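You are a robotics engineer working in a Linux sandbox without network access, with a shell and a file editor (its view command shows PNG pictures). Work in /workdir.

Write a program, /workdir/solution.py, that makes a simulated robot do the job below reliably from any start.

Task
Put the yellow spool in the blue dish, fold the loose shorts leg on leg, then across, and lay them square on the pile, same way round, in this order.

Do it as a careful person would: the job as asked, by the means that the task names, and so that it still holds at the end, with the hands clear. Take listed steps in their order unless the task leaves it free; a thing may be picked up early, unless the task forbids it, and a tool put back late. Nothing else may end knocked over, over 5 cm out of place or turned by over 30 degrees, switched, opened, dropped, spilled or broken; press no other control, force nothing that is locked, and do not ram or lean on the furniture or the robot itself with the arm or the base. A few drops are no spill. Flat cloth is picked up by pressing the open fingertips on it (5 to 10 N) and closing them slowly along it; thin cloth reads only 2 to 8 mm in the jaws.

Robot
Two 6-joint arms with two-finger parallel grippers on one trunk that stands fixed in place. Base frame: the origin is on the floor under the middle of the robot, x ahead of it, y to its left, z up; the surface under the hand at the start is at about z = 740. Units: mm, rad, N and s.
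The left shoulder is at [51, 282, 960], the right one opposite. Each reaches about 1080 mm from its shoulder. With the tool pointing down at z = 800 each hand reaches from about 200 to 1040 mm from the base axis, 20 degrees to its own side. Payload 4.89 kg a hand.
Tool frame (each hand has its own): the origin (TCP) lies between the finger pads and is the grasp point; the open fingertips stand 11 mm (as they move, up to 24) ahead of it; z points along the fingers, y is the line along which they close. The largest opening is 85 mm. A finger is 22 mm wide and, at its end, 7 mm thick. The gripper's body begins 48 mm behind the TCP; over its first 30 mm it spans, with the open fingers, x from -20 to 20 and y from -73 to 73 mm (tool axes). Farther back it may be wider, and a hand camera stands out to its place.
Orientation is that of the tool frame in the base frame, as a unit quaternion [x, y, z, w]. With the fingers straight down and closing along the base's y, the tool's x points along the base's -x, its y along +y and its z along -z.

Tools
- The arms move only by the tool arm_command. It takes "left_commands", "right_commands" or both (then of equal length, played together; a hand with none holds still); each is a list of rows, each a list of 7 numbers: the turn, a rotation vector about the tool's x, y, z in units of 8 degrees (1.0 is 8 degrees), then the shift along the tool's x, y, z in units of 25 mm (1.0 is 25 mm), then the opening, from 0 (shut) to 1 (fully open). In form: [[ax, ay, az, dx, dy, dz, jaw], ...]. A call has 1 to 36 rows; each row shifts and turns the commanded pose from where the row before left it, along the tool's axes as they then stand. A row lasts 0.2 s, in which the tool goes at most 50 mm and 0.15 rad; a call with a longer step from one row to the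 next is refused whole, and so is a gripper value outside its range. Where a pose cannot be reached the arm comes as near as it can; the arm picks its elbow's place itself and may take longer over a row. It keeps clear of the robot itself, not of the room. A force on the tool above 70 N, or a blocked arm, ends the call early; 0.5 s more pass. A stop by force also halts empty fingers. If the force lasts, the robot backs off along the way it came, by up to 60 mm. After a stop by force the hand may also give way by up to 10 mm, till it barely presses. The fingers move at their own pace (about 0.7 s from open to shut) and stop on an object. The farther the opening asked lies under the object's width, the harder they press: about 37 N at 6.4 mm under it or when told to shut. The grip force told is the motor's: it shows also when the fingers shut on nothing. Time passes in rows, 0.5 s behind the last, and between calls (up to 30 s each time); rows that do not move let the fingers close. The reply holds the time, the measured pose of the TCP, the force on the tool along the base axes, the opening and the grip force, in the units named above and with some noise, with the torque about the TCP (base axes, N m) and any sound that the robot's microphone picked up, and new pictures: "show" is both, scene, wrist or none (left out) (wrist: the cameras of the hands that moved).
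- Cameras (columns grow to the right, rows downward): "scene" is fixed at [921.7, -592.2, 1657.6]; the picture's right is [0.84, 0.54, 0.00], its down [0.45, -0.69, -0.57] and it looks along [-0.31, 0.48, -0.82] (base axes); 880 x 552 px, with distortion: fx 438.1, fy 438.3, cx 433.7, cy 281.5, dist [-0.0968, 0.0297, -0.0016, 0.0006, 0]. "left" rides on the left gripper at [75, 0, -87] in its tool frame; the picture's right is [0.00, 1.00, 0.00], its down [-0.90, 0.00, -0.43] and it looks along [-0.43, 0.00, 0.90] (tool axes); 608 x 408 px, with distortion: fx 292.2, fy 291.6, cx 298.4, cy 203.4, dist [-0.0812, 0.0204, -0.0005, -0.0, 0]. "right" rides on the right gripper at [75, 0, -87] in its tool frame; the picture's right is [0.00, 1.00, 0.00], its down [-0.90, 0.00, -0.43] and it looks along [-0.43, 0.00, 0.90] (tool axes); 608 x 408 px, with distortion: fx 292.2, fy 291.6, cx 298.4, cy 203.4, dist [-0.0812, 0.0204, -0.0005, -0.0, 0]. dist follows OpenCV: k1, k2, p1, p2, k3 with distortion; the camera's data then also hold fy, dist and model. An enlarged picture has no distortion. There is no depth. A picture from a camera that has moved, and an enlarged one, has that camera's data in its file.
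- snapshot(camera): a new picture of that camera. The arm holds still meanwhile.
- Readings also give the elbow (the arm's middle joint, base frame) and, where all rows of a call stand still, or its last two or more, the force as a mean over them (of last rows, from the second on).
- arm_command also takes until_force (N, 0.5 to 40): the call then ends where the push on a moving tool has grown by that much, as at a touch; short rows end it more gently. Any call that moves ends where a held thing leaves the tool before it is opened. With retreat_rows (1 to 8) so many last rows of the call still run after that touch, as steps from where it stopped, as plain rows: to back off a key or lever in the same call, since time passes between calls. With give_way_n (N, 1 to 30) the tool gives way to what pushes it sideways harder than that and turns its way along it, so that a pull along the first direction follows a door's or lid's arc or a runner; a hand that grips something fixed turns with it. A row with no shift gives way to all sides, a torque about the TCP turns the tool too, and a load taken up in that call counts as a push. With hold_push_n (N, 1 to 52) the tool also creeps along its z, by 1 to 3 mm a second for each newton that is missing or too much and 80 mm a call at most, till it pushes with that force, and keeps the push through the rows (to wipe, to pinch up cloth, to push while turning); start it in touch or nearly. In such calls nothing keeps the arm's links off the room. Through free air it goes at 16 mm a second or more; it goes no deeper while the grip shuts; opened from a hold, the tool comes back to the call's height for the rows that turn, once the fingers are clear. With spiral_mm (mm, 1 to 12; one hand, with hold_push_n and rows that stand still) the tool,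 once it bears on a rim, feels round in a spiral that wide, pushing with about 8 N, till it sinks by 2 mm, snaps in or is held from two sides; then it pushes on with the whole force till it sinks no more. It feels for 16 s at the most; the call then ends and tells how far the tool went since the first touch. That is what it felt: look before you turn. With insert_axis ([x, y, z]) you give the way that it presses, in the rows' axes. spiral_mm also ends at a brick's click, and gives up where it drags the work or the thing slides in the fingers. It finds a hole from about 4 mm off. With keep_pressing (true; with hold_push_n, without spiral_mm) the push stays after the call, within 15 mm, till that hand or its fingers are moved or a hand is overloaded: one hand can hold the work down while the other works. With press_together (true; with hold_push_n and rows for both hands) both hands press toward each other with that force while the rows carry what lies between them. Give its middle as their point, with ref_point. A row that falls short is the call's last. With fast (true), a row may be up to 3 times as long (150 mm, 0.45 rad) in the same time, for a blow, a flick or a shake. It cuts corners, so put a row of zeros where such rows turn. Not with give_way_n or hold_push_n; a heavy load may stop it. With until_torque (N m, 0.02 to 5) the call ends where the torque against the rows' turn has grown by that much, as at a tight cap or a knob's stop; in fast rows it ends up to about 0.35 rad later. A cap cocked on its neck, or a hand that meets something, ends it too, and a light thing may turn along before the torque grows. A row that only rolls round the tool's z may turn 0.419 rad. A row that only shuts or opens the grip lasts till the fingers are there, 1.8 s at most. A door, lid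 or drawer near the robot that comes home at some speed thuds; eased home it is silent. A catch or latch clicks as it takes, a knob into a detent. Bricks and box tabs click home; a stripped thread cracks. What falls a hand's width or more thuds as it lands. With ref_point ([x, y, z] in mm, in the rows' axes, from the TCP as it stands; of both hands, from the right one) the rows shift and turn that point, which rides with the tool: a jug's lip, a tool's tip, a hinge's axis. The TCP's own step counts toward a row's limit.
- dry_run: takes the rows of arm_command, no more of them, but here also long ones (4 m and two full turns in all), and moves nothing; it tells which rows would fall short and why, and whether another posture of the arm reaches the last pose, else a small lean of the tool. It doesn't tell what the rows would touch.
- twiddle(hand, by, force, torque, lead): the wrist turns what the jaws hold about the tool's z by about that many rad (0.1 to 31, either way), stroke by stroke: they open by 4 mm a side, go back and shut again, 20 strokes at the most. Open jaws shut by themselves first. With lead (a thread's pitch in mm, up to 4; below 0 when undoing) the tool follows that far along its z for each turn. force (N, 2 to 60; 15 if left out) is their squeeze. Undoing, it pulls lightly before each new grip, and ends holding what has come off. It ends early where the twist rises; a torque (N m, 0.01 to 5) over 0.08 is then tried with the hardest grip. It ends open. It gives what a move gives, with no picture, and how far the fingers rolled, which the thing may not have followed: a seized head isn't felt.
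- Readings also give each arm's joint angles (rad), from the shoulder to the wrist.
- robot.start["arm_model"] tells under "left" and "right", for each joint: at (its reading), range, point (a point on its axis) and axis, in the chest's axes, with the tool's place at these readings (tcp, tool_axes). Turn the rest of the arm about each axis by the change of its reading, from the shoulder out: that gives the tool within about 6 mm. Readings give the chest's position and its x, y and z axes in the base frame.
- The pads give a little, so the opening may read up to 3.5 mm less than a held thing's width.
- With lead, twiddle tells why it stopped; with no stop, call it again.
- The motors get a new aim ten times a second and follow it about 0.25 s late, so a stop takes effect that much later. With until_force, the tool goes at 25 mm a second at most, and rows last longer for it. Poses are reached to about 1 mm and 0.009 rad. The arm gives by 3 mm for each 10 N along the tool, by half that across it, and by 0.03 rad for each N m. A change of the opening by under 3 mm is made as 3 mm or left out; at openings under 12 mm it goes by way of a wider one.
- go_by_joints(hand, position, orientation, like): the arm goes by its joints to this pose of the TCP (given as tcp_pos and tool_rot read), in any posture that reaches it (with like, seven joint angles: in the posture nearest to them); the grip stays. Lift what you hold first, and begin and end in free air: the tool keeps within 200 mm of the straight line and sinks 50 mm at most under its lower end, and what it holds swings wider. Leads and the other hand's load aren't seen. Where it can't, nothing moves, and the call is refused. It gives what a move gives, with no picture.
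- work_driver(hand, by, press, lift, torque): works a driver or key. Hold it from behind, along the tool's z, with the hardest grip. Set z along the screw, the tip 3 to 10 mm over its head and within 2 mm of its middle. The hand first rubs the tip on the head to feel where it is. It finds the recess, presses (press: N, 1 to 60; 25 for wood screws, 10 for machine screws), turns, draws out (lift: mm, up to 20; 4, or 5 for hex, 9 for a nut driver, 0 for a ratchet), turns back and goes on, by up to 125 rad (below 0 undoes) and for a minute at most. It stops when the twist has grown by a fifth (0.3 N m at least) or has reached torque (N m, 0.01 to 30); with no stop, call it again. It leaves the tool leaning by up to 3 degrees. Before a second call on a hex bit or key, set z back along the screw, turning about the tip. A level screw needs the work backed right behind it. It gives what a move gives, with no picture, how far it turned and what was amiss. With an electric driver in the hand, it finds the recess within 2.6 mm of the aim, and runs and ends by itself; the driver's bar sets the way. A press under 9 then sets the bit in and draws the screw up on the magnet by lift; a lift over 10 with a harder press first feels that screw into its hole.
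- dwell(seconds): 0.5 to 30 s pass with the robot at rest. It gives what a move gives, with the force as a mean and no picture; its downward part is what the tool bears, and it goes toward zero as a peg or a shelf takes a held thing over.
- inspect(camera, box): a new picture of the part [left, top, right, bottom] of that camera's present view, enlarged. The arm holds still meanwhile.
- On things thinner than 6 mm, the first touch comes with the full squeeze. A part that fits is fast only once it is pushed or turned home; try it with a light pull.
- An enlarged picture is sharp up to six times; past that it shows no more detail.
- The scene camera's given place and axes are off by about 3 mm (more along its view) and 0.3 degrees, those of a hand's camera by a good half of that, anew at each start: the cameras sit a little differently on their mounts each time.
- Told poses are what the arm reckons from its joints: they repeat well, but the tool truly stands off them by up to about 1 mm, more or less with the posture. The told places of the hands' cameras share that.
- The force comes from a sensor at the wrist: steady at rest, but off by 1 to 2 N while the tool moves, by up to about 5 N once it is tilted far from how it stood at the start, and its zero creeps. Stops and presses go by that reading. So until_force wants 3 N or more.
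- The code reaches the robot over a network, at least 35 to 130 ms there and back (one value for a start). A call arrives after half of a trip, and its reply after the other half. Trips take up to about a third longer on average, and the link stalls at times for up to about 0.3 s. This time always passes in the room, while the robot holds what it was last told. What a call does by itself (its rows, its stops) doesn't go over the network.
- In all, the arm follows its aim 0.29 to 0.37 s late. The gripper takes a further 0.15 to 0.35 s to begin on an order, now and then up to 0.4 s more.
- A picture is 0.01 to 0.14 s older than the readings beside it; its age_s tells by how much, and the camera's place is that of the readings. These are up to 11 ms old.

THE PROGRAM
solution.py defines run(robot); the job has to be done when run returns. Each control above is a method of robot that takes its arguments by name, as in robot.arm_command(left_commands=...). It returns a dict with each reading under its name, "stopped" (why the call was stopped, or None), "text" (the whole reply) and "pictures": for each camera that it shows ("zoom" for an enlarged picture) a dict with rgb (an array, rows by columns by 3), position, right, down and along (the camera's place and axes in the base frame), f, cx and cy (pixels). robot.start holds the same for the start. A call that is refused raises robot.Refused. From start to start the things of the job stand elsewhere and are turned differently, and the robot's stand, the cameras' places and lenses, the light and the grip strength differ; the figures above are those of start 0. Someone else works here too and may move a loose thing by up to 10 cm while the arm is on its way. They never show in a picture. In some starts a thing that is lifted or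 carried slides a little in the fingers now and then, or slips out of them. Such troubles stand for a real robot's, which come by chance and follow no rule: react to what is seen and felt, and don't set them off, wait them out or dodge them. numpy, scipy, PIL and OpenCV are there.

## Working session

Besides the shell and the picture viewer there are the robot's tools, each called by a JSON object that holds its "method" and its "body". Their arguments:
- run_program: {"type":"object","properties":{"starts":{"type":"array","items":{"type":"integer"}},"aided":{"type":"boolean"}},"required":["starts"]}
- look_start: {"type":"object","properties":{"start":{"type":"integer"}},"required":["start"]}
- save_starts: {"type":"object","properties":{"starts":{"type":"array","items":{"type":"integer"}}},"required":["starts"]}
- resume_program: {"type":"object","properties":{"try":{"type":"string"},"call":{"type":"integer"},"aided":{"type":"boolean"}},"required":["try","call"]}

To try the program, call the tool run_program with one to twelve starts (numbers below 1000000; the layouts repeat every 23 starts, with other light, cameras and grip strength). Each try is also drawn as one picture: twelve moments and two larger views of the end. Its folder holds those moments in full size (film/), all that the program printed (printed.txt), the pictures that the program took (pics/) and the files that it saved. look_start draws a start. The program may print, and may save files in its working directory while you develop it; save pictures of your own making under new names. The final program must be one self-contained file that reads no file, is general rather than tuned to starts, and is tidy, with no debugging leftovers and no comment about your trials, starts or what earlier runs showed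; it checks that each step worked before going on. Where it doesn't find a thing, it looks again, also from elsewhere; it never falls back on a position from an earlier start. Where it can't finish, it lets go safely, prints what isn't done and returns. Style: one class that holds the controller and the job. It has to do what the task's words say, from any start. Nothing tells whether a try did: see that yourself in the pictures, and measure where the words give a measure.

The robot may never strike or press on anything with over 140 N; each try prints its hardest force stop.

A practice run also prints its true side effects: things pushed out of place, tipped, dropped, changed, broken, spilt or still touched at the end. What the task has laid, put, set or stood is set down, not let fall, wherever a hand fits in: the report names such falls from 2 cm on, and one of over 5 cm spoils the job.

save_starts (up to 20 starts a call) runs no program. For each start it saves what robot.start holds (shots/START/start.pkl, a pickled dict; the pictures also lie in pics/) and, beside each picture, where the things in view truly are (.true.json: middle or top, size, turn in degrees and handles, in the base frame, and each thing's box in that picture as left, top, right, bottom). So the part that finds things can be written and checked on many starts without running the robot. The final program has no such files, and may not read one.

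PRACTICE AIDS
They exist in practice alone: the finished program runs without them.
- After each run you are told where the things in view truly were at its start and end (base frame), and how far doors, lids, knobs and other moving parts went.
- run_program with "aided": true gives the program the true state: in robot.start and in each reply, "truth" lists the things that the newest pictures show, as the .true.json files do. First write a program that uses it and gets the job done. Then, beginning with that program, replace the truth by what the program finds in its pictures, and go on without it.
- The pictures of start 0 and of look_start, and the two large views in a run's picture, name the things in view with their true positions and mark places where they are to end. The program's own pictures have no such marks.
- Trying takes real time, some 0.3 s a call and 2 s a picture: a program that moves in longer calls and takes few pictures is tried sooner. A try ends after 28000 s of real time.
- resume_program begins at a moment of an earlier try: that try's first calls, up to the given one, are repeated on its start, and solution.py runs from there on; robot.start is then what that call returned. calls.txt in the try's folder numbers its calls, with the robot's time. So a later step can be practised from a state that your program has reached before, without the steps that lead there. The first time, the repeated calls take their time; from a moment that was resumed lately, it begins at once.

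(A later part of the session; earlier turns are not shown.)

```bash
cd /workdir && sed -n 420,860p job.py
```

```text
            for start, end, radius in links:
                for u, v, depth in zip(*project(pic, np.linspace(start, end, 14))):
                    slant = 1 + ((u - pic["cx"]) ** 2 + (v - pic["cy"]) ** 2) / pic["f"] ** 2 / 2
                    if depth > 40 and slant < 3:
                        cv2.circle(hidden, (int(u), int(v)), int(radius * slant * pic["f"] / depth), 1, -1)
        hidden[:2], hidden[int(len(hidden) * 0.96):], hidden[:, :2], hidden[:, -2:] = 1, 1, 1, 1
        return hidden == 0

    def chart(self, pics, height=4.0):
        """The top view at this height over the table: tint and warmth, both 1 on bare wood, and what was seen."""
        points = np.dstack([GRID, np.full(GRID.shape[:2], TABLE_TOP + height)])
        tint, warmth = np.ones(GRID.shape[:2] + (3,), np.float32), np.ones(GRID.shape[:2], np.float32)
        best = np.full(GRID.shape[:2], np.inf, np.float32)
        for pic in pics:
            u, v, depth = (a.astype(np.float32) for a in project(pic, points))
            cost = np.hypot(1.5 * np.linalg.norm(GRID - pic["position"][:2], axis=2), pic["position"][2] - TABLE_TOP)
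            use = (cv2.remap(pic["clear"].astype(np.uint8), u, v, cv2.INTER_NEAREST) > 0) & (depth > 30) & (cost < best)
            tint[use], warmth[use] = (cv2.remap(pic[layer], u, v, cv2.INTER_LINEAR)[use] for layer in ("tint", "warmth"))
            best[use] = cost[use]
        return {"tint": tint, "warmth": warmth, "seen": np.isfinite(best)}

    def view_pose(self, h, target, height, back=0.0):
        """An open-handed pose whose camera has the target in the middle of what the fingers leave free."""
        target = np.asarray(target, float)
        for back in np.arange(back, 600, 20.0):
            eye = at(target - back * direction(self.outward(h, target)), TABLE_TOP + height)
            ray = unit(at(target, TABLE_TOP) - eye)
            side = unit(np.array([0.0, 1.0, 0.0]) - ray * ray[1])
            rot = np.column_stack([np.cross(side, ray), side, ray]) @ turn([0, 1, 0], 10)
            if self.posture(h, eye - rot @ CAMERA_AT, rot, 0.975) is not None:
                return eye - rot @ CAMERA_AT, rot, 1.0
        return (*self.rest_pose(h), 1.0)

    def look_from(self, targets, height):
        self.travel({h: self.view_pose(h, target, height) for h, target in targets.items()})
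        return [self.picture(h) for h in targets]

    def on_table(self, points, margin=0.0):
        return np.all((points > self.table[0] + margin) & (points < self.table[1] - margin), axis=-1)

    def cloth_in(self, view):
        tint = view["tint"]
        grey = view["seen"] & (view["warmth"] < 0.42) & (tint.mean(2) < 0.85) & self.on_table(GRID, 6)
        blue = morph((tint[..., 2] > 2.6 * tint[..., 0]) & (tint[..., 2] > 0.4), cv2.MORPH_OPEN, 4)
        grey &= ~morph(blue, cv2.MORPH_DILATE, 14)
        return morph(morph(grey, cv2.MORPH_OPEN, 2), cv2.MORPH_CLOSE, 3)

    def colour_blob(self, pic, colour):
        """The pixels of the largest yellow or blue thing on the table, or None."""
        red, green, blue = np.moveaxis(pic["tint"], 2, 0)
        hit = (blue < 0.55 * red) & (green > 0.7 * red) & (red > 0.35) if colour == "yellow" else (blue > 2.6 * red) & (blue > 0.35)
        hit = cv2.morphologyEx((hit & pic["clear"]).astype(np.uint8), cv2.MORPH_OPEN, np.ones((3, 3), np.uint8))
        count, labels, stats, middles = cv2.connectedComponentsWithStats(hit)
        best, most = None, 250.0 if colour == "yellow" else 2000.0
        for i in range(1, count):
            p = back_project(pic, middles[i], TABLE_TOP + 18)[0]
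            area = stats[i, cv2.CC_STAT_AREA] * ((p - pic["position"]) @ pic["along"] / pic["f"]) ** 2
            if area > most and self.on_table(p[:2]):
                best, most = labels == i, area
        return best

    def spot_spool(self, pic):
        """The spool's middle and the heading of its axis, or None."""
        thread = self.colour_blob(pic, "yellow")
        if thread is None:
            return None
        white = (pic["tint"][..., 2] > 1.17 * pic["tint"][..., 0]) & (pic["tint"][..., 0] > 0.7) & pic["clear"]
        body, whole = (back_project(pic, np.argwhere(part)[:, ::-1], TABLE_TOP + SPOOL_WIDTH / 2)[:, :2] for part in (thread, thread | white))
        whole = whole[np.linalg.norm(whole - body.mean(0), axis=1) < 40]
        return body.mean(0), heading(np.linalg.eigh(np.cov(whole.T))[1][:, 1])

    def spot_dish(self, pic):
        """The dish's middle and the heading of its long side, or None unless all of it shows."""
        blue = self.colour_blob(pic, "blue")
        if blue is None or not pic["clear"][cv2.dilate(blue.astype(np.uint8), np.ones((5, 5), np.uint8)) > 0].all():
            return None
        middle, size, angle = cv2.minAreaRect(back_project(pic, np.argwhere(blue)[:, ::-1], TABLE_TOP + 16)[:, :2].astype(np.float32))
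        return np.array(middle), angle + (90 if size[1] > size[0] else 0)

    def survey(self):
        """Finds the table, the loose shorts and the pile."""
        pics = []
        for x, height in ((520, 700), (700, 640), (420, 640)):
            pics += self.look_from({"left": (x, 330), "right": (x, -480)}, height)
            view = self.chart(pics)
            wood = blobs(morph(view["seen"] & (view["warmth"] > 0.6), cv2.MORPH_OPEN, 10), 0)[0]
            rows, columns = (np.where(sums > 0.3 * sums.max())[0] for sums in (wood.sum(1), wood.sum(0)))
            self.table = world([(rows[0], columns[0]), (rows[-1], columns[-1])])
            garments = blobs(self.cloth_in(view), 15000)[:2]
            edge_seen = all(sample(view["seen"], np.array([x, 0.0])) for x in (self.table[0, 0] - 12, self.table[1, 0] + 12))
            self.show("survey", view, self.cloth_in(view)); self.note(self.table.tolist(), edge_seen)  #DEV
            if len(garments) == 2 and edge_seen:
                break
        if len(garments) < 2:
            raise RuntimeError("the shorts or the pile are not in sight")
        self.wall = self.table[1, 0] - 15
        loose, self.pile = sorted(garments, key=lambda m: m.sum() / np.prod(cv2.minAreaRect(np.float32(np.argwhere(m)))[1]) + area_of(m) / 1e5)
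        self.shorts_at = GRID[loose].mean(0)
        return pics

    def search(self, spot, pics, name):
        """What spot finds in these pictures, or else from other places over the table."""
        near, far = self.table[:, 0]
        for x, y in [(None, None), (near + 250, 150), (far - 250, 150), (near + 250, 500), (far - 250, 500)]:
            if x is not None:
                pics = self.look_from({"left": (x, max(y, 250)), "right": (x, -y - 100)}, 550)
            found = [(dist(thing[0], pic["position"][:2]), thing) for pic in pics for thing in [spot(pic)] if thing]
            if found:
                return min(found, key=lambda f: f[0])[1]
        raise RuntimeError(f"the {name} is not in sight")

    # ---------------------------------------------------------------- the spool

    def grip_rotation(self, h, p, closing):
        """The most upright rotation at p whose fingers close along this heading."""
        out = self.outward(h, p)
        pose = self.reach_for(h, p, out + wrap(closing - 90 - out, 180))
        if pose is None:
            raise RuntimeError("a place is out of reach")
        return pose[1]

    def close_look(self, h, spot, place, name, height=280):
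        pics = self.look_from({h: place}, height)
        return self.search(spot, pics, name)

    def see_to_spool(self):
        """Puts the spool in the dish unless it is seen there."""
        pics = self.survey() if self.room is None else self.look_from({"right": self.dish[0]}, 320)
        spool = self.search(self.spot_spool, pics, "spool")
        self.dish = self.search(self.spot_dish, pics, "dish")
        for _ in range(7):
            h = min(HANDS, key=lambda h: max(dist(p, self.arms[h]["base"][:2]) for p in (spool[0], self.dish[0])))
            self.travel({OTHER[h]: self.rest_pose(OTHER[h])})
            self.dish = self.close_look(h, self.spot_dish, self.dish[0], "dish", 320)
            spool = self.close_look(h, self.spot_spool, spool[0], "spool")
            self.note("spool", spool, "dish", self.dish)  #DEV
            if self.in_dish(spool[0]):
                self.mark_obstacles()
                return True
            try:
                self.carry_spool(h, spool)
                spool = self.dish
            except RuntimeError as error:
                self.note("spool error", error)  #DEV
                self.move({h: (None, None, 0.7)}, self.raised([h], 90))
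        raise RuntimeError("the spool is not in the dish")

    def in_dish(self, p):
        return np.all(np.abs(local(p, *self.dish)) < (42, 34))

    def carry_spool(self, h, spool):
        grip_z, carry_z = TABLE_TOP + 26, TABLE_TOP + 68
        rot = self.grip_rotation(h, at(spool[0], grip_z), spool[1] + 90)
        self.travel({h: (at(spool[0], grip_z + 90), rot, 0.85)})
        seen = self.spot_spool(self.picture(h))
        if seen is None or dist(seen[0], spool[0]) > 12:
            raise RuntimeError("the spool has moved")
        self.move({h: (at(spool[0], grip_z),), "step": 25}, {h: ()}, {h: (None, None, 0.0)})
        self.move({h: (at(spool[0], carry_z),), "step": 20})
        self.expect_spool(h)
        for _ in range(3):
            rot = self.grip_rotation(h, at(self.dish[0], grip_z), self.dish[1])
            self.move({h: (at(self.dish[0], carry_z), rot), "step": 35})
            if self.over_dish(h):
                break
            self.move({h: (at(self.dish[0], carry_z + 150),), "step": 30})
            self.dish = self.spot_dish(self.picture(h)) or self.dish
        self.expect_spool(h)
        self.move({h: (at(self.dish[0], grip_z + 5),), "step": 15}, {"rows": 2})
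        self.move({h: (None, None, 0.58)}, {h: (at(self.dish[0], grip_z + 95),), "step": 25})

    def over_dish(self, h):
        """Whether the hand's camera shows blue where the dish is expected."""
        view = self.chart([self.picture(h)], 10)
        inside = filled(placed([(-45, -35), (45, -35), (45, 35), (-45, 35)], *self.dish))
        around = morph(inside, cv2.MORPH_DILATE, 60) & ~morph(inside, cv2.MORPH_DILATE, 30)
        blue = view["tint"][..., 2] > 2.0 * view["tint"][..., 0]
        wood = view["warmth"] > 0.5
        self.note("over dish", (inside & view["seen"]).sum(), (inside & view["seen"] & blue).sum(), (around & view["seen"] & blue).sum())  #DEV
        return (inside & view["seen"] & blue).sum() > 300 > (around & view["seen"] & blue).sum()

    def expect_spool(self, h):
        if not SPOOL_WIDTH - 12 < self.gap(h) < SPOOL_WIDTH + 22:
            raise RuntimeError("the spool is not in the hand")

    # ---------------------------------------------------------------- seeing the shorts

    def mark_obstacles(self):
        self.room = distance_to(self.pile | filled(placed([(-58, -48), (58, -48), (58, 48), (-58, 48)], *self.dish)))

    def loose_cloth(self, view):
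        parts = blobs(self.cloth_in(view) & (self.room > 22), 3000)
        return ndimage.binary_fill_holes(parts[0]) if parts else None

    def look_at_shorts(self, height=660, apart=190):
        """The top view and the shorts' silhouette in it, from as many places as it takes to see all round them."""
        pics, middle, cloth = [], self.shorts_at, None
        for shift in (0, 1, 2):
            x = np.clip(middle[0], self.table[0, 0] + 250, self.table[1, 0] - 250)
            ahead = (40, -170, 170)[shift]
            pics += self.look_from({"left": (x + ahead, max(middle[1] + apart, 130)), "right": (x - ahead, min(middle[1] - apart, 0))}, height)
            view = self.chart(pics)
            cloth = self.loose_cloth(view)
            if cloth is not None and view["seen"][morph(cloth, cv2.MORPH_DILATE, 10) & self.on_table(GRID)].all():
                break
        if cloth is None:
            return view, None
        self.shorts_at = GRID[cloth].mean(0)
        self.keep("look", pics); self.show("look", view, cloth)  #DEV
        return view, cloth

    @staticmethod
    def stripes(view, cloth):
        """The stripes' heading, doubled, as complex numbers of size up to one."""
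        light = lightness(view)
        dx, dy = np.gradient(blur(light, 1.5) - blur(light, 5))
        inner = morph(cloth, cv2.MORPH_ERODE, 9)
        cosine, sine, energy = (blur(part * inner, 9) for part in (dy * dy - dx * dx, -2 * dx * dy, dx * dx + dy * dy))
        return (cosine + 1j * sine) / (energy + 1e-7)

    def edges(self, view, cloth):
        """Stretches of the rim between two corners that look like an outer seam or the waist, best first."""
        rim = outline(cloth)
        along = tangents(rim)
        inward = along @ [[0, 1], [-1, 0]]
        grain = sample(self.stripes(view, cloth), rim + 22 * inward) / (along @ [1, 1j]) ** 2
        found = []
        for (first, bend, _), (last, other_bend, _) in itertools.permutations(corners_of(rim), 2):
            stretch = np.arange(first, last + (len(rim) if last < first else 0) + 1) % len(rim)
            chord, match = dist(rim[first], rim[last]), grain[stretch[5:-5]].mean() if len(stretch) > 50 else 0
            detour = 4.0 * (len(stretch) - 1) / chord - 1
            for kind, length, agreement in (("seam", SEAM, match.real), ("waist", WAIST, -match.real)):
                score = agreement - 2 * detour - (abs(chord - length) / 90) ** 2 + min(bend, other_bend, 80) / 200
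                if score > 0.55 and agreement > 0.4:
                    found.append({"kind": kind, "score": score, "ends": rim[[first, last]], "hem_first": match.imag < 0})
        return sorted(found, key=lambda edge: -edge["score"])

    @staticmethod
    def fit(shape, cloth):
        """Where this outline lies best on the silhouette: origin, angle, and how far the two rims are apart at most."""
        rim, model = resampled(outline(cloth), 1.0), resampled(shape, 6.0)
        tree, centre, found = cKDTree(rim), GRID[filled(placed(shape, (400, 0), 0))].mean(0) - (400, 0), []
        for angle in range(0, 360, 30):
            origin = GRID[cloth].mean(0) - placed(centre, (0, 0), angle)
            for _ in range(40):
                gaps, nearest = tree.query(placed(model, origin, angle))
                weight = 1 / (1 + (gaps / 12) ** 2)
                here, there = (np.average(p, axis=0, weights=weight) for p in (model, rim[nearest]))
                angle = math.degrees(np.angle(np.sum(weight * ((rim[nearest] - there) @ [1, 1j]) * ((model - here) @ [1, -1j]))))
                origin = there - placed(here, (0, 0), angle)
            misfit = max(gaps.max(), cKDTree(placed(model, origin, angle)).query(rim)[0].max())
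            found.append((misfit / 150 - weight.mean(), origin, angle, misfit))
        return min(found, key=lambda fit: fit[0])[1:]

    # ---------------------------------------------------------------- handling cloth

    @staticmethod
    def pose_on_cloth(xy, yaw, lean, toward, rest):
        """The pose whose fingertips stand just over cloth that lies at this height above the table."""
        rot = tool(yaw, lean, toward)
        return at(xy, TABLE_TOP + rest + 6 + 11 * abs(math.sin(math.radians(lean)))) - 20 * rot[:, 2], rot

    def grips(self, h, xy, closing, strict=None, rest=0.0):
        """Poses that put level fingertips on the cloth at xy, as (cost, pose, balls), cheapest first.
        They close along the given heading, or along any other at a cost of strict for each 30 degrees."""
        found, xy = [], np.clip(xy, self.table[0] + 26, self.table[1] - 26)
        for twist, lean in itertools.product(range(0, 360, 30 if strict else 180), (0, 13, -13, 26, -26, 38, -38, -48)):
            yaw = closing - 90 + twist
            p, rot = self.pose_on_cloth(xy, yaw, lean, yaw, rest)
            balls = [self.posture(h, p + rise * UP, rot, 0.982) for rise in (0, 70)]
            if balls[0] is not None and balls[1] is not None:
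                cost = (strict or 0) * abs(wrap(twist, 180)) / 30 + abs(lean) / 16 + abs(wrap(yaw - self.outward(h, xy))) / 100
                found.append((cost, (p, rot), balls))
        return sorted(found, key=lambda grip: grip[0])

    def grip_pairs(self, spots, closing, strict=None):
        """Pairs of grips, one for each hand, that keep the arms apart, as (cost, poses), cheapest first."""
        return self.pairs(*(self.grips(h, spots[h], closing, strict)[:30] for h in HANDS))

    def pairs(self, *choices):
        for left, right in sorted(itertools.product(*choices), key=lambda pair: pair[0][0] + pair[1][0]):
            if all(self.apart(*balls, ARM_ROOM + 4) for balls in zip(left[2], right[2])):
                yield left[0] + right[0], {"left": left[1], "right": right[1]}

    def gather(self, poses, opening, lift, push=7.0):
        """Presses the open fingertips on the cloth, shuts them and lifts a little. Two hands give each other slack."""
        opening = dict(zip(poses, np.broadcast_to(opening, len(poses))))
        self.travel({h: (p + 70 * UP, rot, opening[h] / FULL_GAP) for h, (p, rot) in poses.items()})
        self.move({"step": 25, **{h: (p,) for h, (p, _) in poses.items()}})
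        slack = {h: 0.0 for h in poses}
        if len(poses) == 2:
            line = unit(self.pos("left") - self.pos("right"))
            slack = {h: -SIDE[h] * line * 0.35 * opening[h] * abs(line @ poses[h][1][:, 1]) for h in poses}
        try:
            self.move({"rows": 2}, {"rows": max(6, int(max(opening.values()) / 10)),
                                    **{h: (self.pos(h) + slack[h] + 0.2 * poses[h][1][:, 0], None, 0.0) for h in poses}}, hold_push_n=push)
        except RuntimeError as error:
            print("The pinch was cut short:", error)
        with contextlib.suppress(RuntimeError):
            self.move({"step": 15, **self.raised(poses, lift)})

    def pinch(self, poses, opening=46.0, push=7.0):
        self.gather(poses, opening, 30, push)
        self.expect_cloth(poses)

    def holds(self, h):
        return self.jaw[h] == 0 and self.gap(h) > 1.0

    def expect_cloth(self, hands):
        if not all(self.holds(h) for h in hands):
            raise RuntimeError("the shorts are not in the hand")

    @staticmethod
    def withdrawal(poses):
        """The legs that draw hands back along their fingers and up."""
        return [{"step": step, **{h: (poses[h][0] - 35 * poses[h][1][:, 2] + rise * UP,) for h in HANDS if h in poses}} for step, rise in ((20, 0), (STEP, 45))]

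    def release(self, hands, opening=40.0):
        self.move({h: (None, None, opening / FULL_GAP) for h in hands}, *self.withdrawal({h: self.aim[h] for h in hands}))

    def clutter(self, points, room=45.0):
        """How badly cloth at these points would hang off the table or crowd the dish and the pile."""
        off = np.maximum(np.maximum(self.table[0] + 20 - points, points - self.table[1] + 25), 0).max(-1)
        crowd = np.maximum(room - sample(self.room, points), 0)
        return (off ** 2 + 4 * crowd ** 2).mean(-1) / 10

    def spots(self, step=30):
        (near, _), (far, left) = self.table
        return np.array(list(itertools.product(np.arange(near, far - 50, step), np.arange(-450, left + 250, step))))

    def reach(self, h, points):
        return np.linalg.norm(points - self.arms[h]["base"][:2], axis=-1)

    def trail(self, h, top, low, run, tail):
        """Lets the shorts hang from one hand and drags their lowest corner out on the table, toward the other hand.
        The hand sinks from top to low over the run, which leaves the corner about tail behind it."""
        other, plans = OTHER[h], []
        band = np.array(list(itertools.product(np.linspace(-tail - 90, -0.3 * low, 7), (-130, 0, 130))))
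        for angle in SIDE[h] * np.arange(45, 136, 15):
            way, ends = direction(angle), self.spots()
            cost = self.clutter(ends[:, None] + placed(band, (0, 0), angle)) + abs(abs(angle) - 90) / 15
            cost += (np.maximum(self.reach(other, ends - tail * way) - 720, 0) / 80) ** 2
            cost += (np.maximum(self.reach(h, ends - run * way) - 780, 0) / 80) ** 2
            cost += (np.maximum(420 - (ends - np.array([[0], [run]])[:, None] * way)[..., 0].min(0), 0) / 50) ** 2
            plans += [(cost[i], ends[i], way) for i in np.argsort(cost)[:12]]
        for _, end, way in sorted(plans, key=lambda plan: plan[0]):
            lift = self.pos(h)[:2] + 0.3 * (end - run * way - self.pos(h)[:2])
            legs = [{h: self.reach_for(h, at(lift, TABLE_TOP + 300)), other: self.rest_pose(other), "step": BRISK},
                    {h: self.reach_for(h, at(end - run * way, TABLE_TOP + top)), "step": BRISK}, {"rows": 2},
                    {h: self.reach_for(h, at(end - run / 2 * way, TABLE_TOP + (top + low) / 2)), "step": 42},
                    {h: self.reach_for(h, at(end, TABLE_TOP + low)), other: self.view_pose(other, end - (tail + 20) * way, 480, 60), "step": 42}]
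            if self.feasible(legs):
                self.note("trail", h, end, heading(way), _)  #DEV
                self.move(*legs)
                self.expect_cloth([h])
                return way
        raise RuntimeError("no room to hang the shorts")

    def take_tail(self, h, way):
        """Pinches the corner that trails farthest behind the other hand."""
        pics = [self.picture(h)]
        view = self.chart(pics, 8)
        cloth = self.loose_cloth(view)
        self.keep("tail", pics)  #DEV
        if cloth is None:
            raise RuntimeError("no corner of the shorts is in sight")
        rim = outline(cloth)
        tips = [(rim[i] @ way - 0.5 * min(bend, 100), rim[i], inward) for i, bend, inward in corners_of(rim, 25)
                if sample(view["seen"], rim[i] - 15 * inward)]
        self.show("tail", view, cloth, [min(tips, key=lambda tip: tip[0])[1]] if tips else [])  #DEV
        self.pinch_corner(h, [tip[1:] for tip in sorted(tips, key=lambda tip: tip[0])[:2]])

    def pinch_corner(self, h, corners):
        """Pinches the first of these corners, each a tip and the direction into the cloth, that the hand can get at."""
        for tip, inward in corners:
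            for _, (p, rot), _ in self.grips(h, tip + 22 * inward, heading(inward) + 90, 0.6)[:12]:
                if self.feasible([{h: (p,)}], {**self.aim, h: (p + 70 * UP, rot)}):
                    return self.pinch({h: (p, rot)})
        raise RuntimeError("no corner of the shorts is within reach")

    def lay_plans(self, span, run, footprint, bias, angles=range(-30, 31, 5)):
        """Places for laying what hangs from both hands, best first, as (the hands' last middle, the garment's heading).
        The hands come over the run, which is below zero toward the robot; the footprint is given from their middle."""
        plans, ends = [], self.spots(25)
        for angle in angles:
            ahead = direction(angle)
            cost = self.clutter(ends[:, None] + placed(footprint, (0, 0), angle)) + bias(ends, angle)
            for h in HANDS:
                last = ends + SIDE[h] * span / 2 * left_of(ahead)
                first = last - run * ahead
                cost += (np.maximum(self.reach(h, last) - 900, 0) / 60) ** 2 + 100 * (self.reach(h, last) > 1030)
                cost += (np.maximum(self.reach(h, first) - 950, 0) / 30) ** 2 + (np.maximum(first[:, 0] - self.wall + 70, 0) / 30) ** 2
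                cost += 100 * ((last[:, 0] > self.wall - 70) | (self.reach(h, last) < 335)) + (np.maximum(290 - first[:, 0], 0) / 30) ** 2
                cost += (np.maximum(self.table[0, 0] + 75 - last[:, 0], 0) / 20) ** 2
            plans += [(cost[i], ends[i], angle) for i in np.argsort(cost)[:6]]
        return [plan[1:] for plan in sorted(plans, key=lambda plan: plan[0])]

    def lay_legs(self, poses, end, angle, span, run, drop, lean=0.0):
        """The legs that lift the cloth from these grips till it hangs, and those that lay it down to end here,
        with the fingertips leaning back over it."""
        (left, _), (right, _) = poses["left"], poses["right"]
        line, held, ahead = heading(left - right), dist(left, right), direction(angle)
        swing, middle = wrap(angle + 90 - line), (left + right)[:2] / 2
        start, sway = end - run * ahead, abs(ahead[1]) * span / 2
        start = start + (np.clip(start[0], 295 + sway, min(self.wall - 60, 1020) - sway) - start[0]) * ahead

        def pair(place, height, width, share=1.0, lean=0.0):
            leg = {}
            for h in HANDS:
                p, yaw = at(place + SIDE[h] * width / 2 * direction(line + share * swing), TABLE_TOP + height), yaw_of(poses[h][1]) + share * swing
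                leg[h] = (p, tool(yaw, lean, heading(start - end))) if lean else self.reach_for(h, p, yaw)
            return leg

        low = max(left[2], right[2]) - TABLE_TOP
        lift = [{"step": BRISK, **pair(middle + share * (start - middle), low + rise * (drop + 30 - low), min(held, span), share)}
                for share, rise in ((0.3, 0.25), (0.65, 0.65), (1.0, 1.0))]
        down = [{"step": 38, **pair(start + share * (end - start), height, span, 1.0, lean * share)}
                for share, height in ((0.5, 0.47 * drop + 20), (0.93, 50 + lean / 5), (1.0, 28 + lean / 5))]
        return lift + [{"rows": 2}], down

    def stretch(self, most):
        """Draws the hands apart till the cloth between them is taut."""
        line = self.pos("left") - self.pos("right")
        gain = (most - np.linalg.norm(line)) / 2
        if gain > 4:
            wide = {h: self.reach_for(h, self.pos(h) + SIDE[h] * gain * unit(line), yaw_of(self.aim[h][1])) for h in HANDS}
            self.move({"step": 10, **wide}, until_force=4)
        self.expect_cloth(HANDS)
        return dist(self.pos("left"), self.pos("right"))

    # ---------------------------------------------------------------- spreading the shorts

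    def shake_out(self, cloth):
        """Works from any grip to two far corners, by taking the lowest one in turn, and lays the shorts by those.
        Each new shake begins at another place."""
        self.travel({"right": self.rest_pose("right")})
        self.shakes, self.lays = self.shakes + 1, 0
        if area_of(cloth) < 60000 and self.shakes % 2:
            depth = distance_to(~cloth)
            p = at(GRID[depth > 0.8 * depth.max()].mean(0), TABLE_TOP + 75)
            self.travel({"left": self.reach_for("left", p + 100 * UP, 0, 1.0)})
```

```bash
cd /workdir && sed -n 860,1300p job.py
```

```text
            self.travel({"left": self.reach_for("left", p + 100 * UP, 0, 1.0)})
            self.move({"left": (p,), "step": 25}, {"left": (None, None, 0.0)})
            self.move({"step": 30, **self.raised(["left"], 60)})
            self.expect_cloth(["left"])
        else:
            rim = outline(cloth)
            tips = [(rim[i], inward) for i, _, inward in sorted(corners_of(rim, 25), key=lambda c: dist(rim[c[0]], self.shorts_at))]
            skip = (self.shakes - 2) % max(len(tips), 1)
            self.pinch_corner("left", tips[skip:] + tips[:skip])
        self.take_tail("right", self.trail("left", *((570, 190, 660, 400) if self.shakes == 1 else (640, 250, 620, 400))))
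        self.move({"left": (None, None, 0.7), **self.raised(["right"], 40)}, self.raised(HANDS, 60))
        self.take_tail("left", self.trail("right", 680, 340, 560, 440))
        self.lay_by_far_corners()

    def lay(self, end, angle, span, run, drop, taut):
        """Lifts what both hands hold, draws it taut, to the given width at most, and lays it down."""
        self.move(*self.lay_legs(self.aim, end, angle, span, run, drop)[0])
        span = min(self.stretch(taut) - 8, taut - 90 if run < 0 else taut)
        self.note("lay", end, angle, "span", span)  #DEV
        self.move(*self.lay_legs(self.aim, end, angle, span, run, drop)[1])
        self.shorts_at = end - 0.4 * run * direction(angle)
        return span

    def far_corner_lay(self, poses):
        """Where to lay the shorts by two far corners, toward the robot, from these grips; None if the arms can't."""
        footprint = np.array(list(itertools.product(np.linspace(-10, 450, 6), np.linspace(-290, 290, 7))))
        for end, angle in self.lay_plans(580, -560, footprint, lambda ends, angle: ((ends[:, 1] - 80) / 80) ** 2 + (angle / 12) ** 2)[:15]:
            if self.feasible(sum(self.lay_legs(poses, end, angle, 580, -560, 480), []), poses):
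                return end, angle
        return None

    def lay_by_far_corners(self):
        plan = self.far_corner_lay(self.aim)
        if plan is None:
            raise RuntimeError("no room to lay the shorts")
        self.lay(*plan, 580, -560, 480, 680)
        self.release(HANDS)

    def lay_by_hems(self, cloth, hems):
        """Lifts the shorts by the corners nearest to these two places and lays them out, which shows the waist."""
        rim, options = outline(cloth), []
        tips = [min(corners_of(rim), key=lambda corner: dist(rim[corner[0]], hem)) for hem in hems]
        for pair in (tips, tips[::-1]):
            choices = [self.grips(h, rim[i] + 22 * inward, heading(inward) + 90, 0.5)[:20] for h, (i, _, inward) in zip(HANDS, pair)]
            swing = abs(wrap(heading(rim[pair[0][0]] - rim[pair[1][0]]) - 90))
            options += [(cost + swing / 30, poses) for cost, poses in itertools.islice(self.pairs(*choices), 6)]
        for _, poses in sorted(options, key=lambda option: option[0]):
            if self.far_corner_lay(poses):
                self.pinch(poses)
                self.lay_by_far_corners()
                return True
        return False

    def lay_by_waist(self, cloth, ends):
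        """Lifts the shorts by the waist's corners, if they lie on the robot's side of it, and lays them out for folding."""
        along = unit(ends[1] - ends[0])
        if along[1] < 0.3:
            return False
        inside, spots = distance_to(~cloth), {}
        for h, end in zip(HANDS, ends[::-1]):
            wish = end - SIDE[h] * 20 * along + 14 * left_of(along)
            near = GRID[(inside >= 13) & (np.abs(GRID - wish).max(2) < 70)]
            spots[h] = near[np.linalg.norm(near - wish, axis=1).argmin()]
        footprint = placed(covering(SPREAD), (15, 0), 180)
        plans = self.lay_plans(290, 540, footprint, lambda ends, angle: ((ends[:, 1] - 100) / 150) ** 2 + (angle / 15) ** 2
                               + (np.maximum(ends[:, 0] - 800, 0) / 70) ** 2)
        for end, angle in plans[:4]:
            for _, poses in itertools.islice(self.grip_pairs(spots, heading(along), 1.0), 5):
                if self.feasible(sum(self.lay_legs(poses, end, angle, 280, 540, 470), []), poses):
                    self.pinch(poses)
                    self.lay(end, angle, 275, 540, 470, 345)
                    line = unit(self.pos("left") - self.pos("right"))
                    self.move({"rows": 3, **{h: (self.pos(h) + SIDE[h] * 18 * line, None, 46 / FULL_GAP) for h in HANDS}}, {"rows": 3})
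                    self.move({"step": 25, **self.raised(HANDS, 75)})
                    return True
        return False

    def put_down(self):
        """Lays down whatever cloth is still held, in the free part of the table, and opens the hands."""
        self.aim = {h: self.measured(h) for h in HANDS}
        holders = [h for h in HANDS if self.holds(h)]
        if holders and all(self.pos(h)[2] < TABLE_TOP + 120 for h in holders):
            self.release(holders)
            holders = []
        for h in HANDS:
            if h not in holders[:1]:
                self.move({h: (None, None, 0.6)}, {h: self.reach_for(h, at(self.pos(h), max(self.pos(h)[2], TABLE_TOP + 160)), yaw_of(self.aim[h][1])) or ()})
        self.travel({h: self.rest_pose(h) for h in HANDS if h not in holders[:1]})
        for h in holders[:1]:
            self.carry_to_free_place(h)

    def carry_to_free_place(self, h):
        spots = self.spots()
        ring = np.array([230 * direction(angle) for angle in range(0, 360, 30)])
        cost = self.clutter(spots[:, None] + ring) + (np.linalg.norm(spots - (self.table[0, 0] + 280, 120), axis=1) / 100) ** 2
        self.shorts_at = spots[cost.argmin()]
        above = self.pos(h)[:2] + 0.15 * (self.shorts_at - self.pos(h)[:2])
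        self.move(*({h: self.reach_for(h, at(place, TABLE_TOP + height))} for place, height in ((above, 600), (self.shorts_at, 600), (self.shorts_at, 50))))
        self.release([h])

    def spread_once(self, view, cloth):
        """One move toward flat shorts."""
        edges = self.edges(view, cloth)
        origin, angle, misfit = self.fit(SPREAD, without_slit(cloth))
        waists = [edge["ends"] for edge in edges if edge["kind"] == "waist"]
        hems = [edge["ends"][0 if edge["hem_first"] else 1] for edge in edges if edge["kind"] == "seam"]
        self.note("edges", [(e["kind"], round(e["score"], 2), np.round(e["ends"]).tolist()) for e in edges])  #DEV
        fresh, self.stage, self.lays = self.stage != LAID_BY_WAIST, LOOSE, self.lays + 1
        if waists and fresh and self.lays < 7 and self.lay_by_waist(cloth, waists[0]):
            self.stage = LAID_BY_WAIST
            return
        if misfit < 90:
            hems = placed(OUTER_SEAM[-1] * [(1, 1), (1, -1)], origin, angle)
        elif hems:
            rim = outline(cloth)
            hems = [hems[0], rim[np.linalg.norm(rim - hems[0], axis=1).argmax()]]
        if len(hems) < 2 or self.lays > 5 or not self.lay_by_hems(cloth, hems):
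            self.shake_out(cloth)

    # ---------------------------------------------------------------- folding

    @staticmethod
    def width_at(cloth, origin, angle, s, band=2.0):
        """The outermost places of the cloth on a band across the garment at this distance from its origin."""
        along, across = local(GRID[cloth], origin, angle).T
        across = across[np.abs(along - s) < band]
        if not len(across):
            raise RuntimeError("the shorts have moved")
        return placed([(s, across.min()), (s, across.max())], origin, angle)

    def fold(self, spots, closing, openings, drop, footprint, bias, angles, push=7.0):
        """Lifts the shorts at two spots on a fold's line, so that both sides hang, and lays them down doubled.
        Returns False, with nothing touched, where the arms can't."""
        span, run = dist(*spots.values()), -drop - 40
        grips = [poses for _, poses in itertools.islice(self.grip_pairs(spots, closing), 4)]
        for lean, (end, angle), poses in itertools.product((32, 20, 10, 0), self.lay_plans(span, run, footprint, bias, angles)[:30], grips):
            lift, down = self.lay_legs(poses, end, angle, span, run, drop, lean)
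            if self.feasible(lift + down + self.withdrawal(down[-1]), poses):
                self.note("fold", end, angle, lean, {h: (np.round(p), round(yaw_of(r)), round(math.degrees(math.acos(min(1, -r[2, 2]))))) for h, (p, r) in poses.items()})  #DEV
                self.pinch(poses, openings, push)
                lift, down = self.lay_legs(self.aim, end, angle, span, run, drop, lean)
                self.move(*lift)
                self.snap("hung", "scene")  #DEV
                self.expect_cloth(HANDS)
                self.move(*down)
                self.release(HANDS, max(map(self.gap, HANDS)) + 18)
                self.shorts_at = placed(footprint.mean(0), end, angle)
                return True
        return False

    @staticmethod
    def bridge(cloth, origin, angle, widest):
        """The place nearest to the hems where the gap between the legs is no wider than this, the gap's width there,
        and how much of the legs lies beyond."""
        lines = placed(np.dstack(np.meshgrid(np.arange(230, 520, 4.0), np.arange(-110, 110, 1.0), indexing="ij")), origin, angle)
        bare = ~sample(cloth, lines)
        rows = np.argmax(np.r_[bare[:, :30].all(1) | bare[:, -30:].all(1), True])
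        middle, found = 110, None
        for i in range(max(rows - 7, 1)):
            if found and bare[i].sum() > widest:
                break
            middle = int(np.where(bare[i])[0].mean()) if bare[i].any() else middle
            found = lines[i, middle], bare[i].sum(), 4.0 * (rows - i)
        return found

    def fold_leg_on_leg(self, cloth, origin, angle):
        """Draws the legs together till one hand can take both near the hems, and folds from there to the waist's middle."""
        for _ in range(3):
            self.note("bridge", self.bridge(cloth, origin, angle, 44), self.bridge(cloth, origin, angle, 58))  #DEV
            grips = self.grips("right", self.bridge(cloth, origin, angle, 58)[0], angle + 90)
            if self.bridge(cloth, origin, angle, 44)[2] < 50 or not grips:
                break
            self.gather({"right": grips[0][1]}, FULL_GAP, 15)
            self.release(["right"])
            cloth = self.look_at_shorts(560)[1]
            if cloth is None:
                raise RuntimeError("the shorts are not in sight")
        waist = self.width_at(cloth, origin, angle, 0, 25).mean(0) + 25 * direction(angle)
        hems, slit, _ = self.bridge(cloth, origin, angle, 44)
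        footprint = (covering(HALVED) * (-1, 1) + (dist(waist, hems) / 2 + 25, -15))[:, ::-1]
        return self.fold({"left": waist, "right": hems}, angle + 90, (46, min(FULL_GAP, slit + 56)), 265, footprint,
                         lambda ends, angle: (np.linalg.norm(ends - (580, 140), axis=1) / 120) ** 2 + ((angle + 72) / 15) ** 2, range(-90, -44, 5))

    def fold_across(self, cloth, origin, angle):
        across, ends = left_of(direction(angle)), self.width_at(cloth, origin, angle, CROSS_FOLD)
        return self.fold({"left": ends[0] + 28 * across, "right": ends[1] - 36 * across}, angle, (70, FULL_GAP), 290, covering(FOLDED) + (0, 125),
                         lambda ends, angle: (np.linalg.norm(ends - (520, 0), axis=1) / 120) ** 2 + (angle / 15) ** 2, range(-30, 31, 5), self.cross_push)

    # ---------------------------------------------------------------- the pile

    def look_at_pile(self):
        """The picture of the pile."""
        self.travel({"left": self.rest_pose("left"), "right": self.pile_view})
        pics = [self.picture("right")]
        self.keep("pile", pics)  #DEV
        return pics

    def pile_in(self, view):
        """The silhouette of the pile with all that lies on it."""
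        parts = [part for part in blobs(self.cloth_in(view), 15000) if (part & self.pile).any()]
        if not parts:
            raise RuntimeError("the pile is not in sight")
        return ndimage.binary_fill_holes(max(parts, key=lambda part: (part & self.pile).sum()))

    def measure_pile(self):
        self.pile_view = self.view_pose("right", GRID[self.pile].mean(0), 560)
        pics = self.look_at_pile()
        pile = self.pile_in(self.chart(pics, PILE_HEIGHT))
        found = self.lies_like(FOLDED, pile, 25)
        if found:
            self.pile, self.target, self.bare_pile = pile, found, self.chart(pics, PILE_HEIGHT + 12)
            self.mark_obstacles()
        elif self.target is None:
            raise RuntimeError("the pile's edges are not clear")

    def shorts_on_pile(self):
        """The top view and the shorts' silhouette, told from the pile by what has changed since that lay bare."""
        view = self.chart(self.look_at_pile(), PILE_HEIGHT + 12)
        whole, ratio = self.pile_in(view), lightness(view) - lightness(self.bare_pile)
        inner = morph(whole & self.pile_in(self.bare_pile), cv2.MORPH_ERODE, 6)
        fine = np.abs(blur(ratio, 1) - blur(ratio * inner, 4) / (blur(inner, 4) + 1e-4))
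        change = blur(fine * inner, 4) / (blur(inner, 4) + 1e-4)
        changed = whole & ((change > 0.55 * np.median(change[inner])) | (np.abs(blur(ratio, 3) + 0.27) > 0.43))
        self.dbg = change / np.median(change[inner])  #DEV
        parts = blobs(ndimage.binary_fill_holes(morph(changed, cv2.MORPH_CLOSE, 10)), 20000)
        if not parts:
            raise RuntimeError("the shorts are not on the pile")
        return view, morph(parts[0], cv2.MORPH_OPEN, 10)

    def pile_leg(self, tips, yaws, tilts):
        """The cost and poses that put the fingertips at these places, or None. They keep as near as the arms allow to
        the wished tilts: leaning to the pile's right, swung about the vertical, and tipped back over the cloth."""
        right, choices = self.target[1] - 90, []
        changes = sorted(itertools.product(range(-40, 57, 8), (0, -14, 14, -28, 28, -42)), key=lambda change: math.hypot(*change))
        for h in HANDS:
            (lean, swing, back), found = tilts[h], []
            for more, tipped in changes:
                rot = turn(at(direction(right), 0), back + tipped) @ turn(UP, swing) @ tool(right + yaws[h], lean + more, right)
                balls = self.posture(h, tips[h] - 20 * rot[:, 2], rot, 0.991)
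                if balls is not None:
                    found.append(((more ** 2 + tipped ** 2) / 256, (tips[h] - 20 * rot[:, 2], rot), [balls]))
                if len(found) == 45:
                    break
            choices.append(found)
        return next(self.pairs(*choices), None)

    def pile_legs(self, ends, yaws, leans, backs, slant):
        """The cost and legs that lay the hanging bundle on the pile, far edge first, with the fingertips ending at these
        places. With a slant the far left corner lands first and the right hand last, which spares the left arm's reach."""
        way, cost, legs = direction(self.target[1] + slant), (slant / 22) ** 2, []
        first = placed((FOLDED_LENGTH, 0), *self.target) @ way
        for line, clearance in [(first, 45)] + [(line, 0) for line in np.linspace(first, min(end @ way for end in ends.values()), 7)]:
            tips, tilts = {}, {}
            for h, most in zip(HANDS, (28, 15)):
                hang = max(line - ends[h] @ way, 0.0)
                free = min(1.0, hang / 120)
                tips[h] = at(ends[h] + hang * way, TABLE_TOP + PILE_HEIGHT + 17 * (1 - free) + hang + clearance)
                tilts[h] = leans[h] + min(slant, most) * free, slant * free, backs[h] * (1 - free)
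            found = self.pile_leg(tips, yaws, tilts)
            if found is None:
                return math.inf, []
            cost, legs = cost + found[0] / 8, legs + [{"step": 30, **found[1]}]
        return cost, legs

    def pile_plan(self, spots, angle, ends):
        """The grips at these spots of a bundle that lies at this angle, the legs that carry it and those that lay it; or None."""
        best, ahead, right = (math.inf, None), at(direction(self.target[1]), 0), at(direction(self.target[1] - 90), 0)
        for yaws in ({"left": 0, "right": 0}, {"left": 0, "right": 180}):
            tips = {h: at(ends[h], TABLE_TOP + PILE_HEIGHT + 17) for h in HANDS}
            landing = self.pile_leg(tips, yaws, {"left": (20, 0, 20), "right": (-12, 0, 20)})
            if landing is None:
                continue
            leans = {h: np.clip(math.degrees(math.asin(rot[:, 2] @ right)), -26, 32) for h, (_, rot) in landing[1].items()}
            backs = {h: min(heading((-rot[2, 2], rot[:, 2] @ ahead)), 20) for h, (_, rot) in landing[1].items()}
            grips = {h: self.pose_on_cloth(spots[h], angle - 90 + yaws[h], leans[h], angle - 90, 8) for h in HANDS}
            lift = [{"step": 40, **{h: (p + at(run * direction(angle), rise), rot) for h, (p, rot) in grips.items()}} for run, rise in ((60, 115), (130, 315))]
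            for slant in range(0, 58, 3):
                if (slant / 22) ** 2 > best[0]:
                    break
                cost, legs = self.pile_legs(ends, yaws, leans, backs, slant)
                if cost < best[0] and self.feasible(lift + legs, grips):
                    best = cost, (grips, lift + legs[:1] + [{"rows": 3}], legs[1:])
                    self.chosen = round(cost, 1), slant, yaws["right"], [(round(leans[h]), round(backs[h])) for h in HANDS], [[round(math.degrees(math.acos(-leg[h][1][2, 2]))) for leg in legs] for h in HANDS]  #DEV
            if best[1]:
                break
        return best[1]

    def lay_on_pile(self, cloth, origin, angle):
        """Takes the bundle by both ends of its cross fold, lets it hang and lays it on the pile.
        Where the left hand can't quite reach its place, the right one draws the fold the rest of the way."""
        self.measure_pile()
        spots = {}
        for h, across in zip(HANDS, (-20, -240)):
            line = placed([(u, across) for u in np.arange(-60, 100, 1.0)], origin, angle)
            spots[h] = line[sample(cloth, line)][0] + 26 * direction(angle)
        ends = {h: placed((32, local(spots[h], origin, angle)[1] - 2), *self.target) for h in HANDS}
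        leftward = direction(self.target[1] + 90)
        for short in range(0, 51, 5):
            plan = self.pile_plan(spots, angle, {h: end + short * leftward for h, end in ends.items()})
            if plan:
                break
        else:
            return False
        grips, carry, down = plan
        self.note("pile plan", short, self.chosen, self.target, ends)  #DEV
        self.pinch(grips, 75)
        self.move(*carry)
        self.snap("carried", "scene")  #DEV
        self.expect_cloth(HANDS)
        self.stage = ON_PILE
        self.move(*down)
        p, rot = self.aim["left"]
        ways = [[{"left": (None, None, (self.gap("left") + 25) / FULL_GAP)}, {"step": 20, "left": (p - 40 * rot[:, 2] + at(ahead / 4 * direction(angle), 5),)},
                 {"left": (p - 40 * rot[:, 2] + at(150 * leftward + ahead * direction(angle), 70),)}, {"left": self.rest_pose("left")}] for ahead in (0, 40, 80)]
        self.move(*next((legs for legs in ways if self.feasible(legs)), ways[1]))
        self.move({"step": 8, "right": (self.pos("right") - at(short * leftward, 0),)})
        self.release(["right"], self.gap("right") + 25)
        return True

    def corner_errors(self, cloth):
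        """Where the shorts' corners lie, from the pile's corner, and how far each has to go."""
        rim, found = local(outline(cloth), *self.target), []
        shift = local(GRID[cloth].mean(0), *self.target) - local(GRID[self.pile].mean(0), *self.target)
        for corner, angle in zip(CORNERS, CORNER_HEADINGS):
            apart = np.linalg.norm(rim - corner - shift, axis=1)
            tip = rim[np.argmax(rim @ direction(angle) - 0.25 * apart - np.maximum(apart - 45, 0))]
            found.append((tip, corner - tip))
        return found

    def pull_on_pile(self, tip, angle, shift):
        """Pinches a corner of the shorts that points along this heading, and draws it on; all from the pile's corner."""
        spot = placed(tip - 29 * direction(angle), *self.target)
        grips = self.grips("right", spot, self.target[1] + angle + 90, 1.0, PILE_HEIGHT + 8)
        if grips:
            self.gather({"right": grips[0][1]}, 68, 12)
            self.snap("pull", "right")  #DEV
            with contextlib.suppress(RuntimeError):
                self.move({"step": 10, "right": (self.pos("right") + at(placed(shift, (0, 0), self.target[1]), 0),)}, {"rows": 2})
            self.release(["right"], self.gap("right") + 22)

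    def square_on_pile(self):
        """Draws out the corners of the shorts that fall short of the pile's. Returns whether they then lie neatly on it."""
        for pulls_left in range(7, -1, -1):
            view, cloth = self.shorts_on_pile()
            errors = self.corner_errors(cloth)
            wants = [error @ direction(angle) for (_, error), angle in zip(errors, CORNER_HEADINGS)]
            worst = int(np.argmax(wants))
            tip, error = errors[worst]
            self.pile_note(view, cloth, errors)  #DEV
            if not pulls_left or not 14 < wants[worst] < 110:
                break
            self.pull_on_pile(tip, CORNER_HEADINGS[worst], error * min(1.0, 55 / np.linalg.norm(error)))
        own, pile = (local(GRID[mask], *self.target) for mask in (cloth, self.pile))
        edges = np.abs([own.min(0) - pile.min(0), own.max(0) - pile.max(0)]).max()
        return edges < 20 and wants[worst] < 30 and self.smooth(view, cloth, self.target[1])

    def take_off_pile(self):
        """Pinches the shorts where they lie on the pile and lays them on the table again."""
        self.pile_view = self.view_pose("right", GRID[self.pile].mean(0), 560)
        view = self.chart(self.look_at_pile(), PILE_HEIGHT + 12)
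        whole = self.pile_in(view)
        striped = blur(np.abs(self.stripes(view, whole)), 20) * morph(whole, cv2.MORPH_ERODE, 50)
        spot = GRID[np.unravel_index(striped.argmax(), striped.shape)]
        grips = self.grips("right", spot, self.target[1], 0.3, PILE_HEIGHT * sample(self.pile, spot) + 12)
        if not grips:
            raise RuntimeError("the shorts on the pile are out of reach")
        self.stage = LOOSE
        self.pinch({"right": grips[0][1]}, 70)
        self.carry_to_free_place("right")

    # ---------------------------------------------------------------- the job

    def lies_like(self, shape, cloth, slack, least=0.0):
        """The origin and angle of this outline if the silhouette keeps within the slack of it and is large enough, else None."""
        origin, angle, misfit = self.fit(shape, cloth)
        self.note("fit", len(shape), origin, angle, "misfit", misfit, "area", area_of(cloth)); self.fitted = placed(shape, origin, angle)  #DEV
        return (origin, angle) if misfit < slack and area_of(cloth) > least else None

    def smooth(self, view, cloth, angle):
        """Whether no flap lies on top with its stripes across this heading."""
        grain = (self.stripes(view, cloth) / (direction(angle) @ [1, 1j]) ** 2).real
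        self.note("flaps", area_of(morph(cloth, cv2.MORPH_ERODE, 12) & (grain < -0.1)))  #DEV
        return area_of(morph(cloth, cv2.MORPH_ERODE, 12) & (grain < -0.1)) < 2000

    def advance(self):
        """Looks at the shorts and does the next step with them. Returns whether they lie finished on the pile."""
        if self.stage == ON_PILE:
            if self.square_on_pile():
                return True
            if self.no_redo: return True  #DEV
            self.take_off_pile()
            return False
        view, cloth = self.look_at_shorts({FOLDED_ONCE: 520, FOLDED_TWICE: 480}.get(self.stage, 660))
        if cloth is None:
            self.take_off_pile()
            return False
        if self.stage == FOLDED_TWICE:
            place = self.lies_like(FOLDED, cloth, 36)
            if place and self.lay_on_pile(cloth, *place):
                return False
        if self.stage >= FOLDED_ONCE:
            place = self.lies_like(HALVED, cloth, 30)
            if place and self.smooth(view, cloth, place[1]) and self.fold_across(cloth, *place):
                self.stage = FOLDED_TWICE
                return False
        place = self.lies_like(SPREAD, without_slit(cloth), 80, 185000)
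        if place and dist(*self.width_at(cloth, *place, 0, 25)) > WAIST - 45 and self.fold_leg_on_leg(cloth, *place):
            self.stage = FOLDED_ONCE
        else:
            self.spread_once(view, cloth)
        return False

    def persist(self, step, times):
        """Repeats a step, setting down what is held whenever it fails, till it reports success."""
        trouble = "no try came out right"
        for _ in range(times):
            try:
                if step():
                    return
            except RuntimeError as error:
                trouble = error
                self.note("ERROR", error)  #DEV
                self.let_go()
        raise RuntimeError(trouble)

    def let_go(self):
        for _ in range(3):
            try:
                return self.put_down()
            except RuntimeError as error:
                print("Trouble in letting go:", error)

    def work(self):
        steps = [("putting the spool in the dish", self.see_to_spool, 3),
                 ("folding the shorts and laying them on the pile", self.advance, 40),
                 ("making sure that the spool is still in the dish", self.see_to_spool, 2)]
        for i, (_, step, times) in enumerate(steps):
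            try:
                self.persist(step, times)
            except RuntimeError as error:
                print(f"Not done ({error}):", "; ".join(name for name, _, _ in steps[i:]))
```

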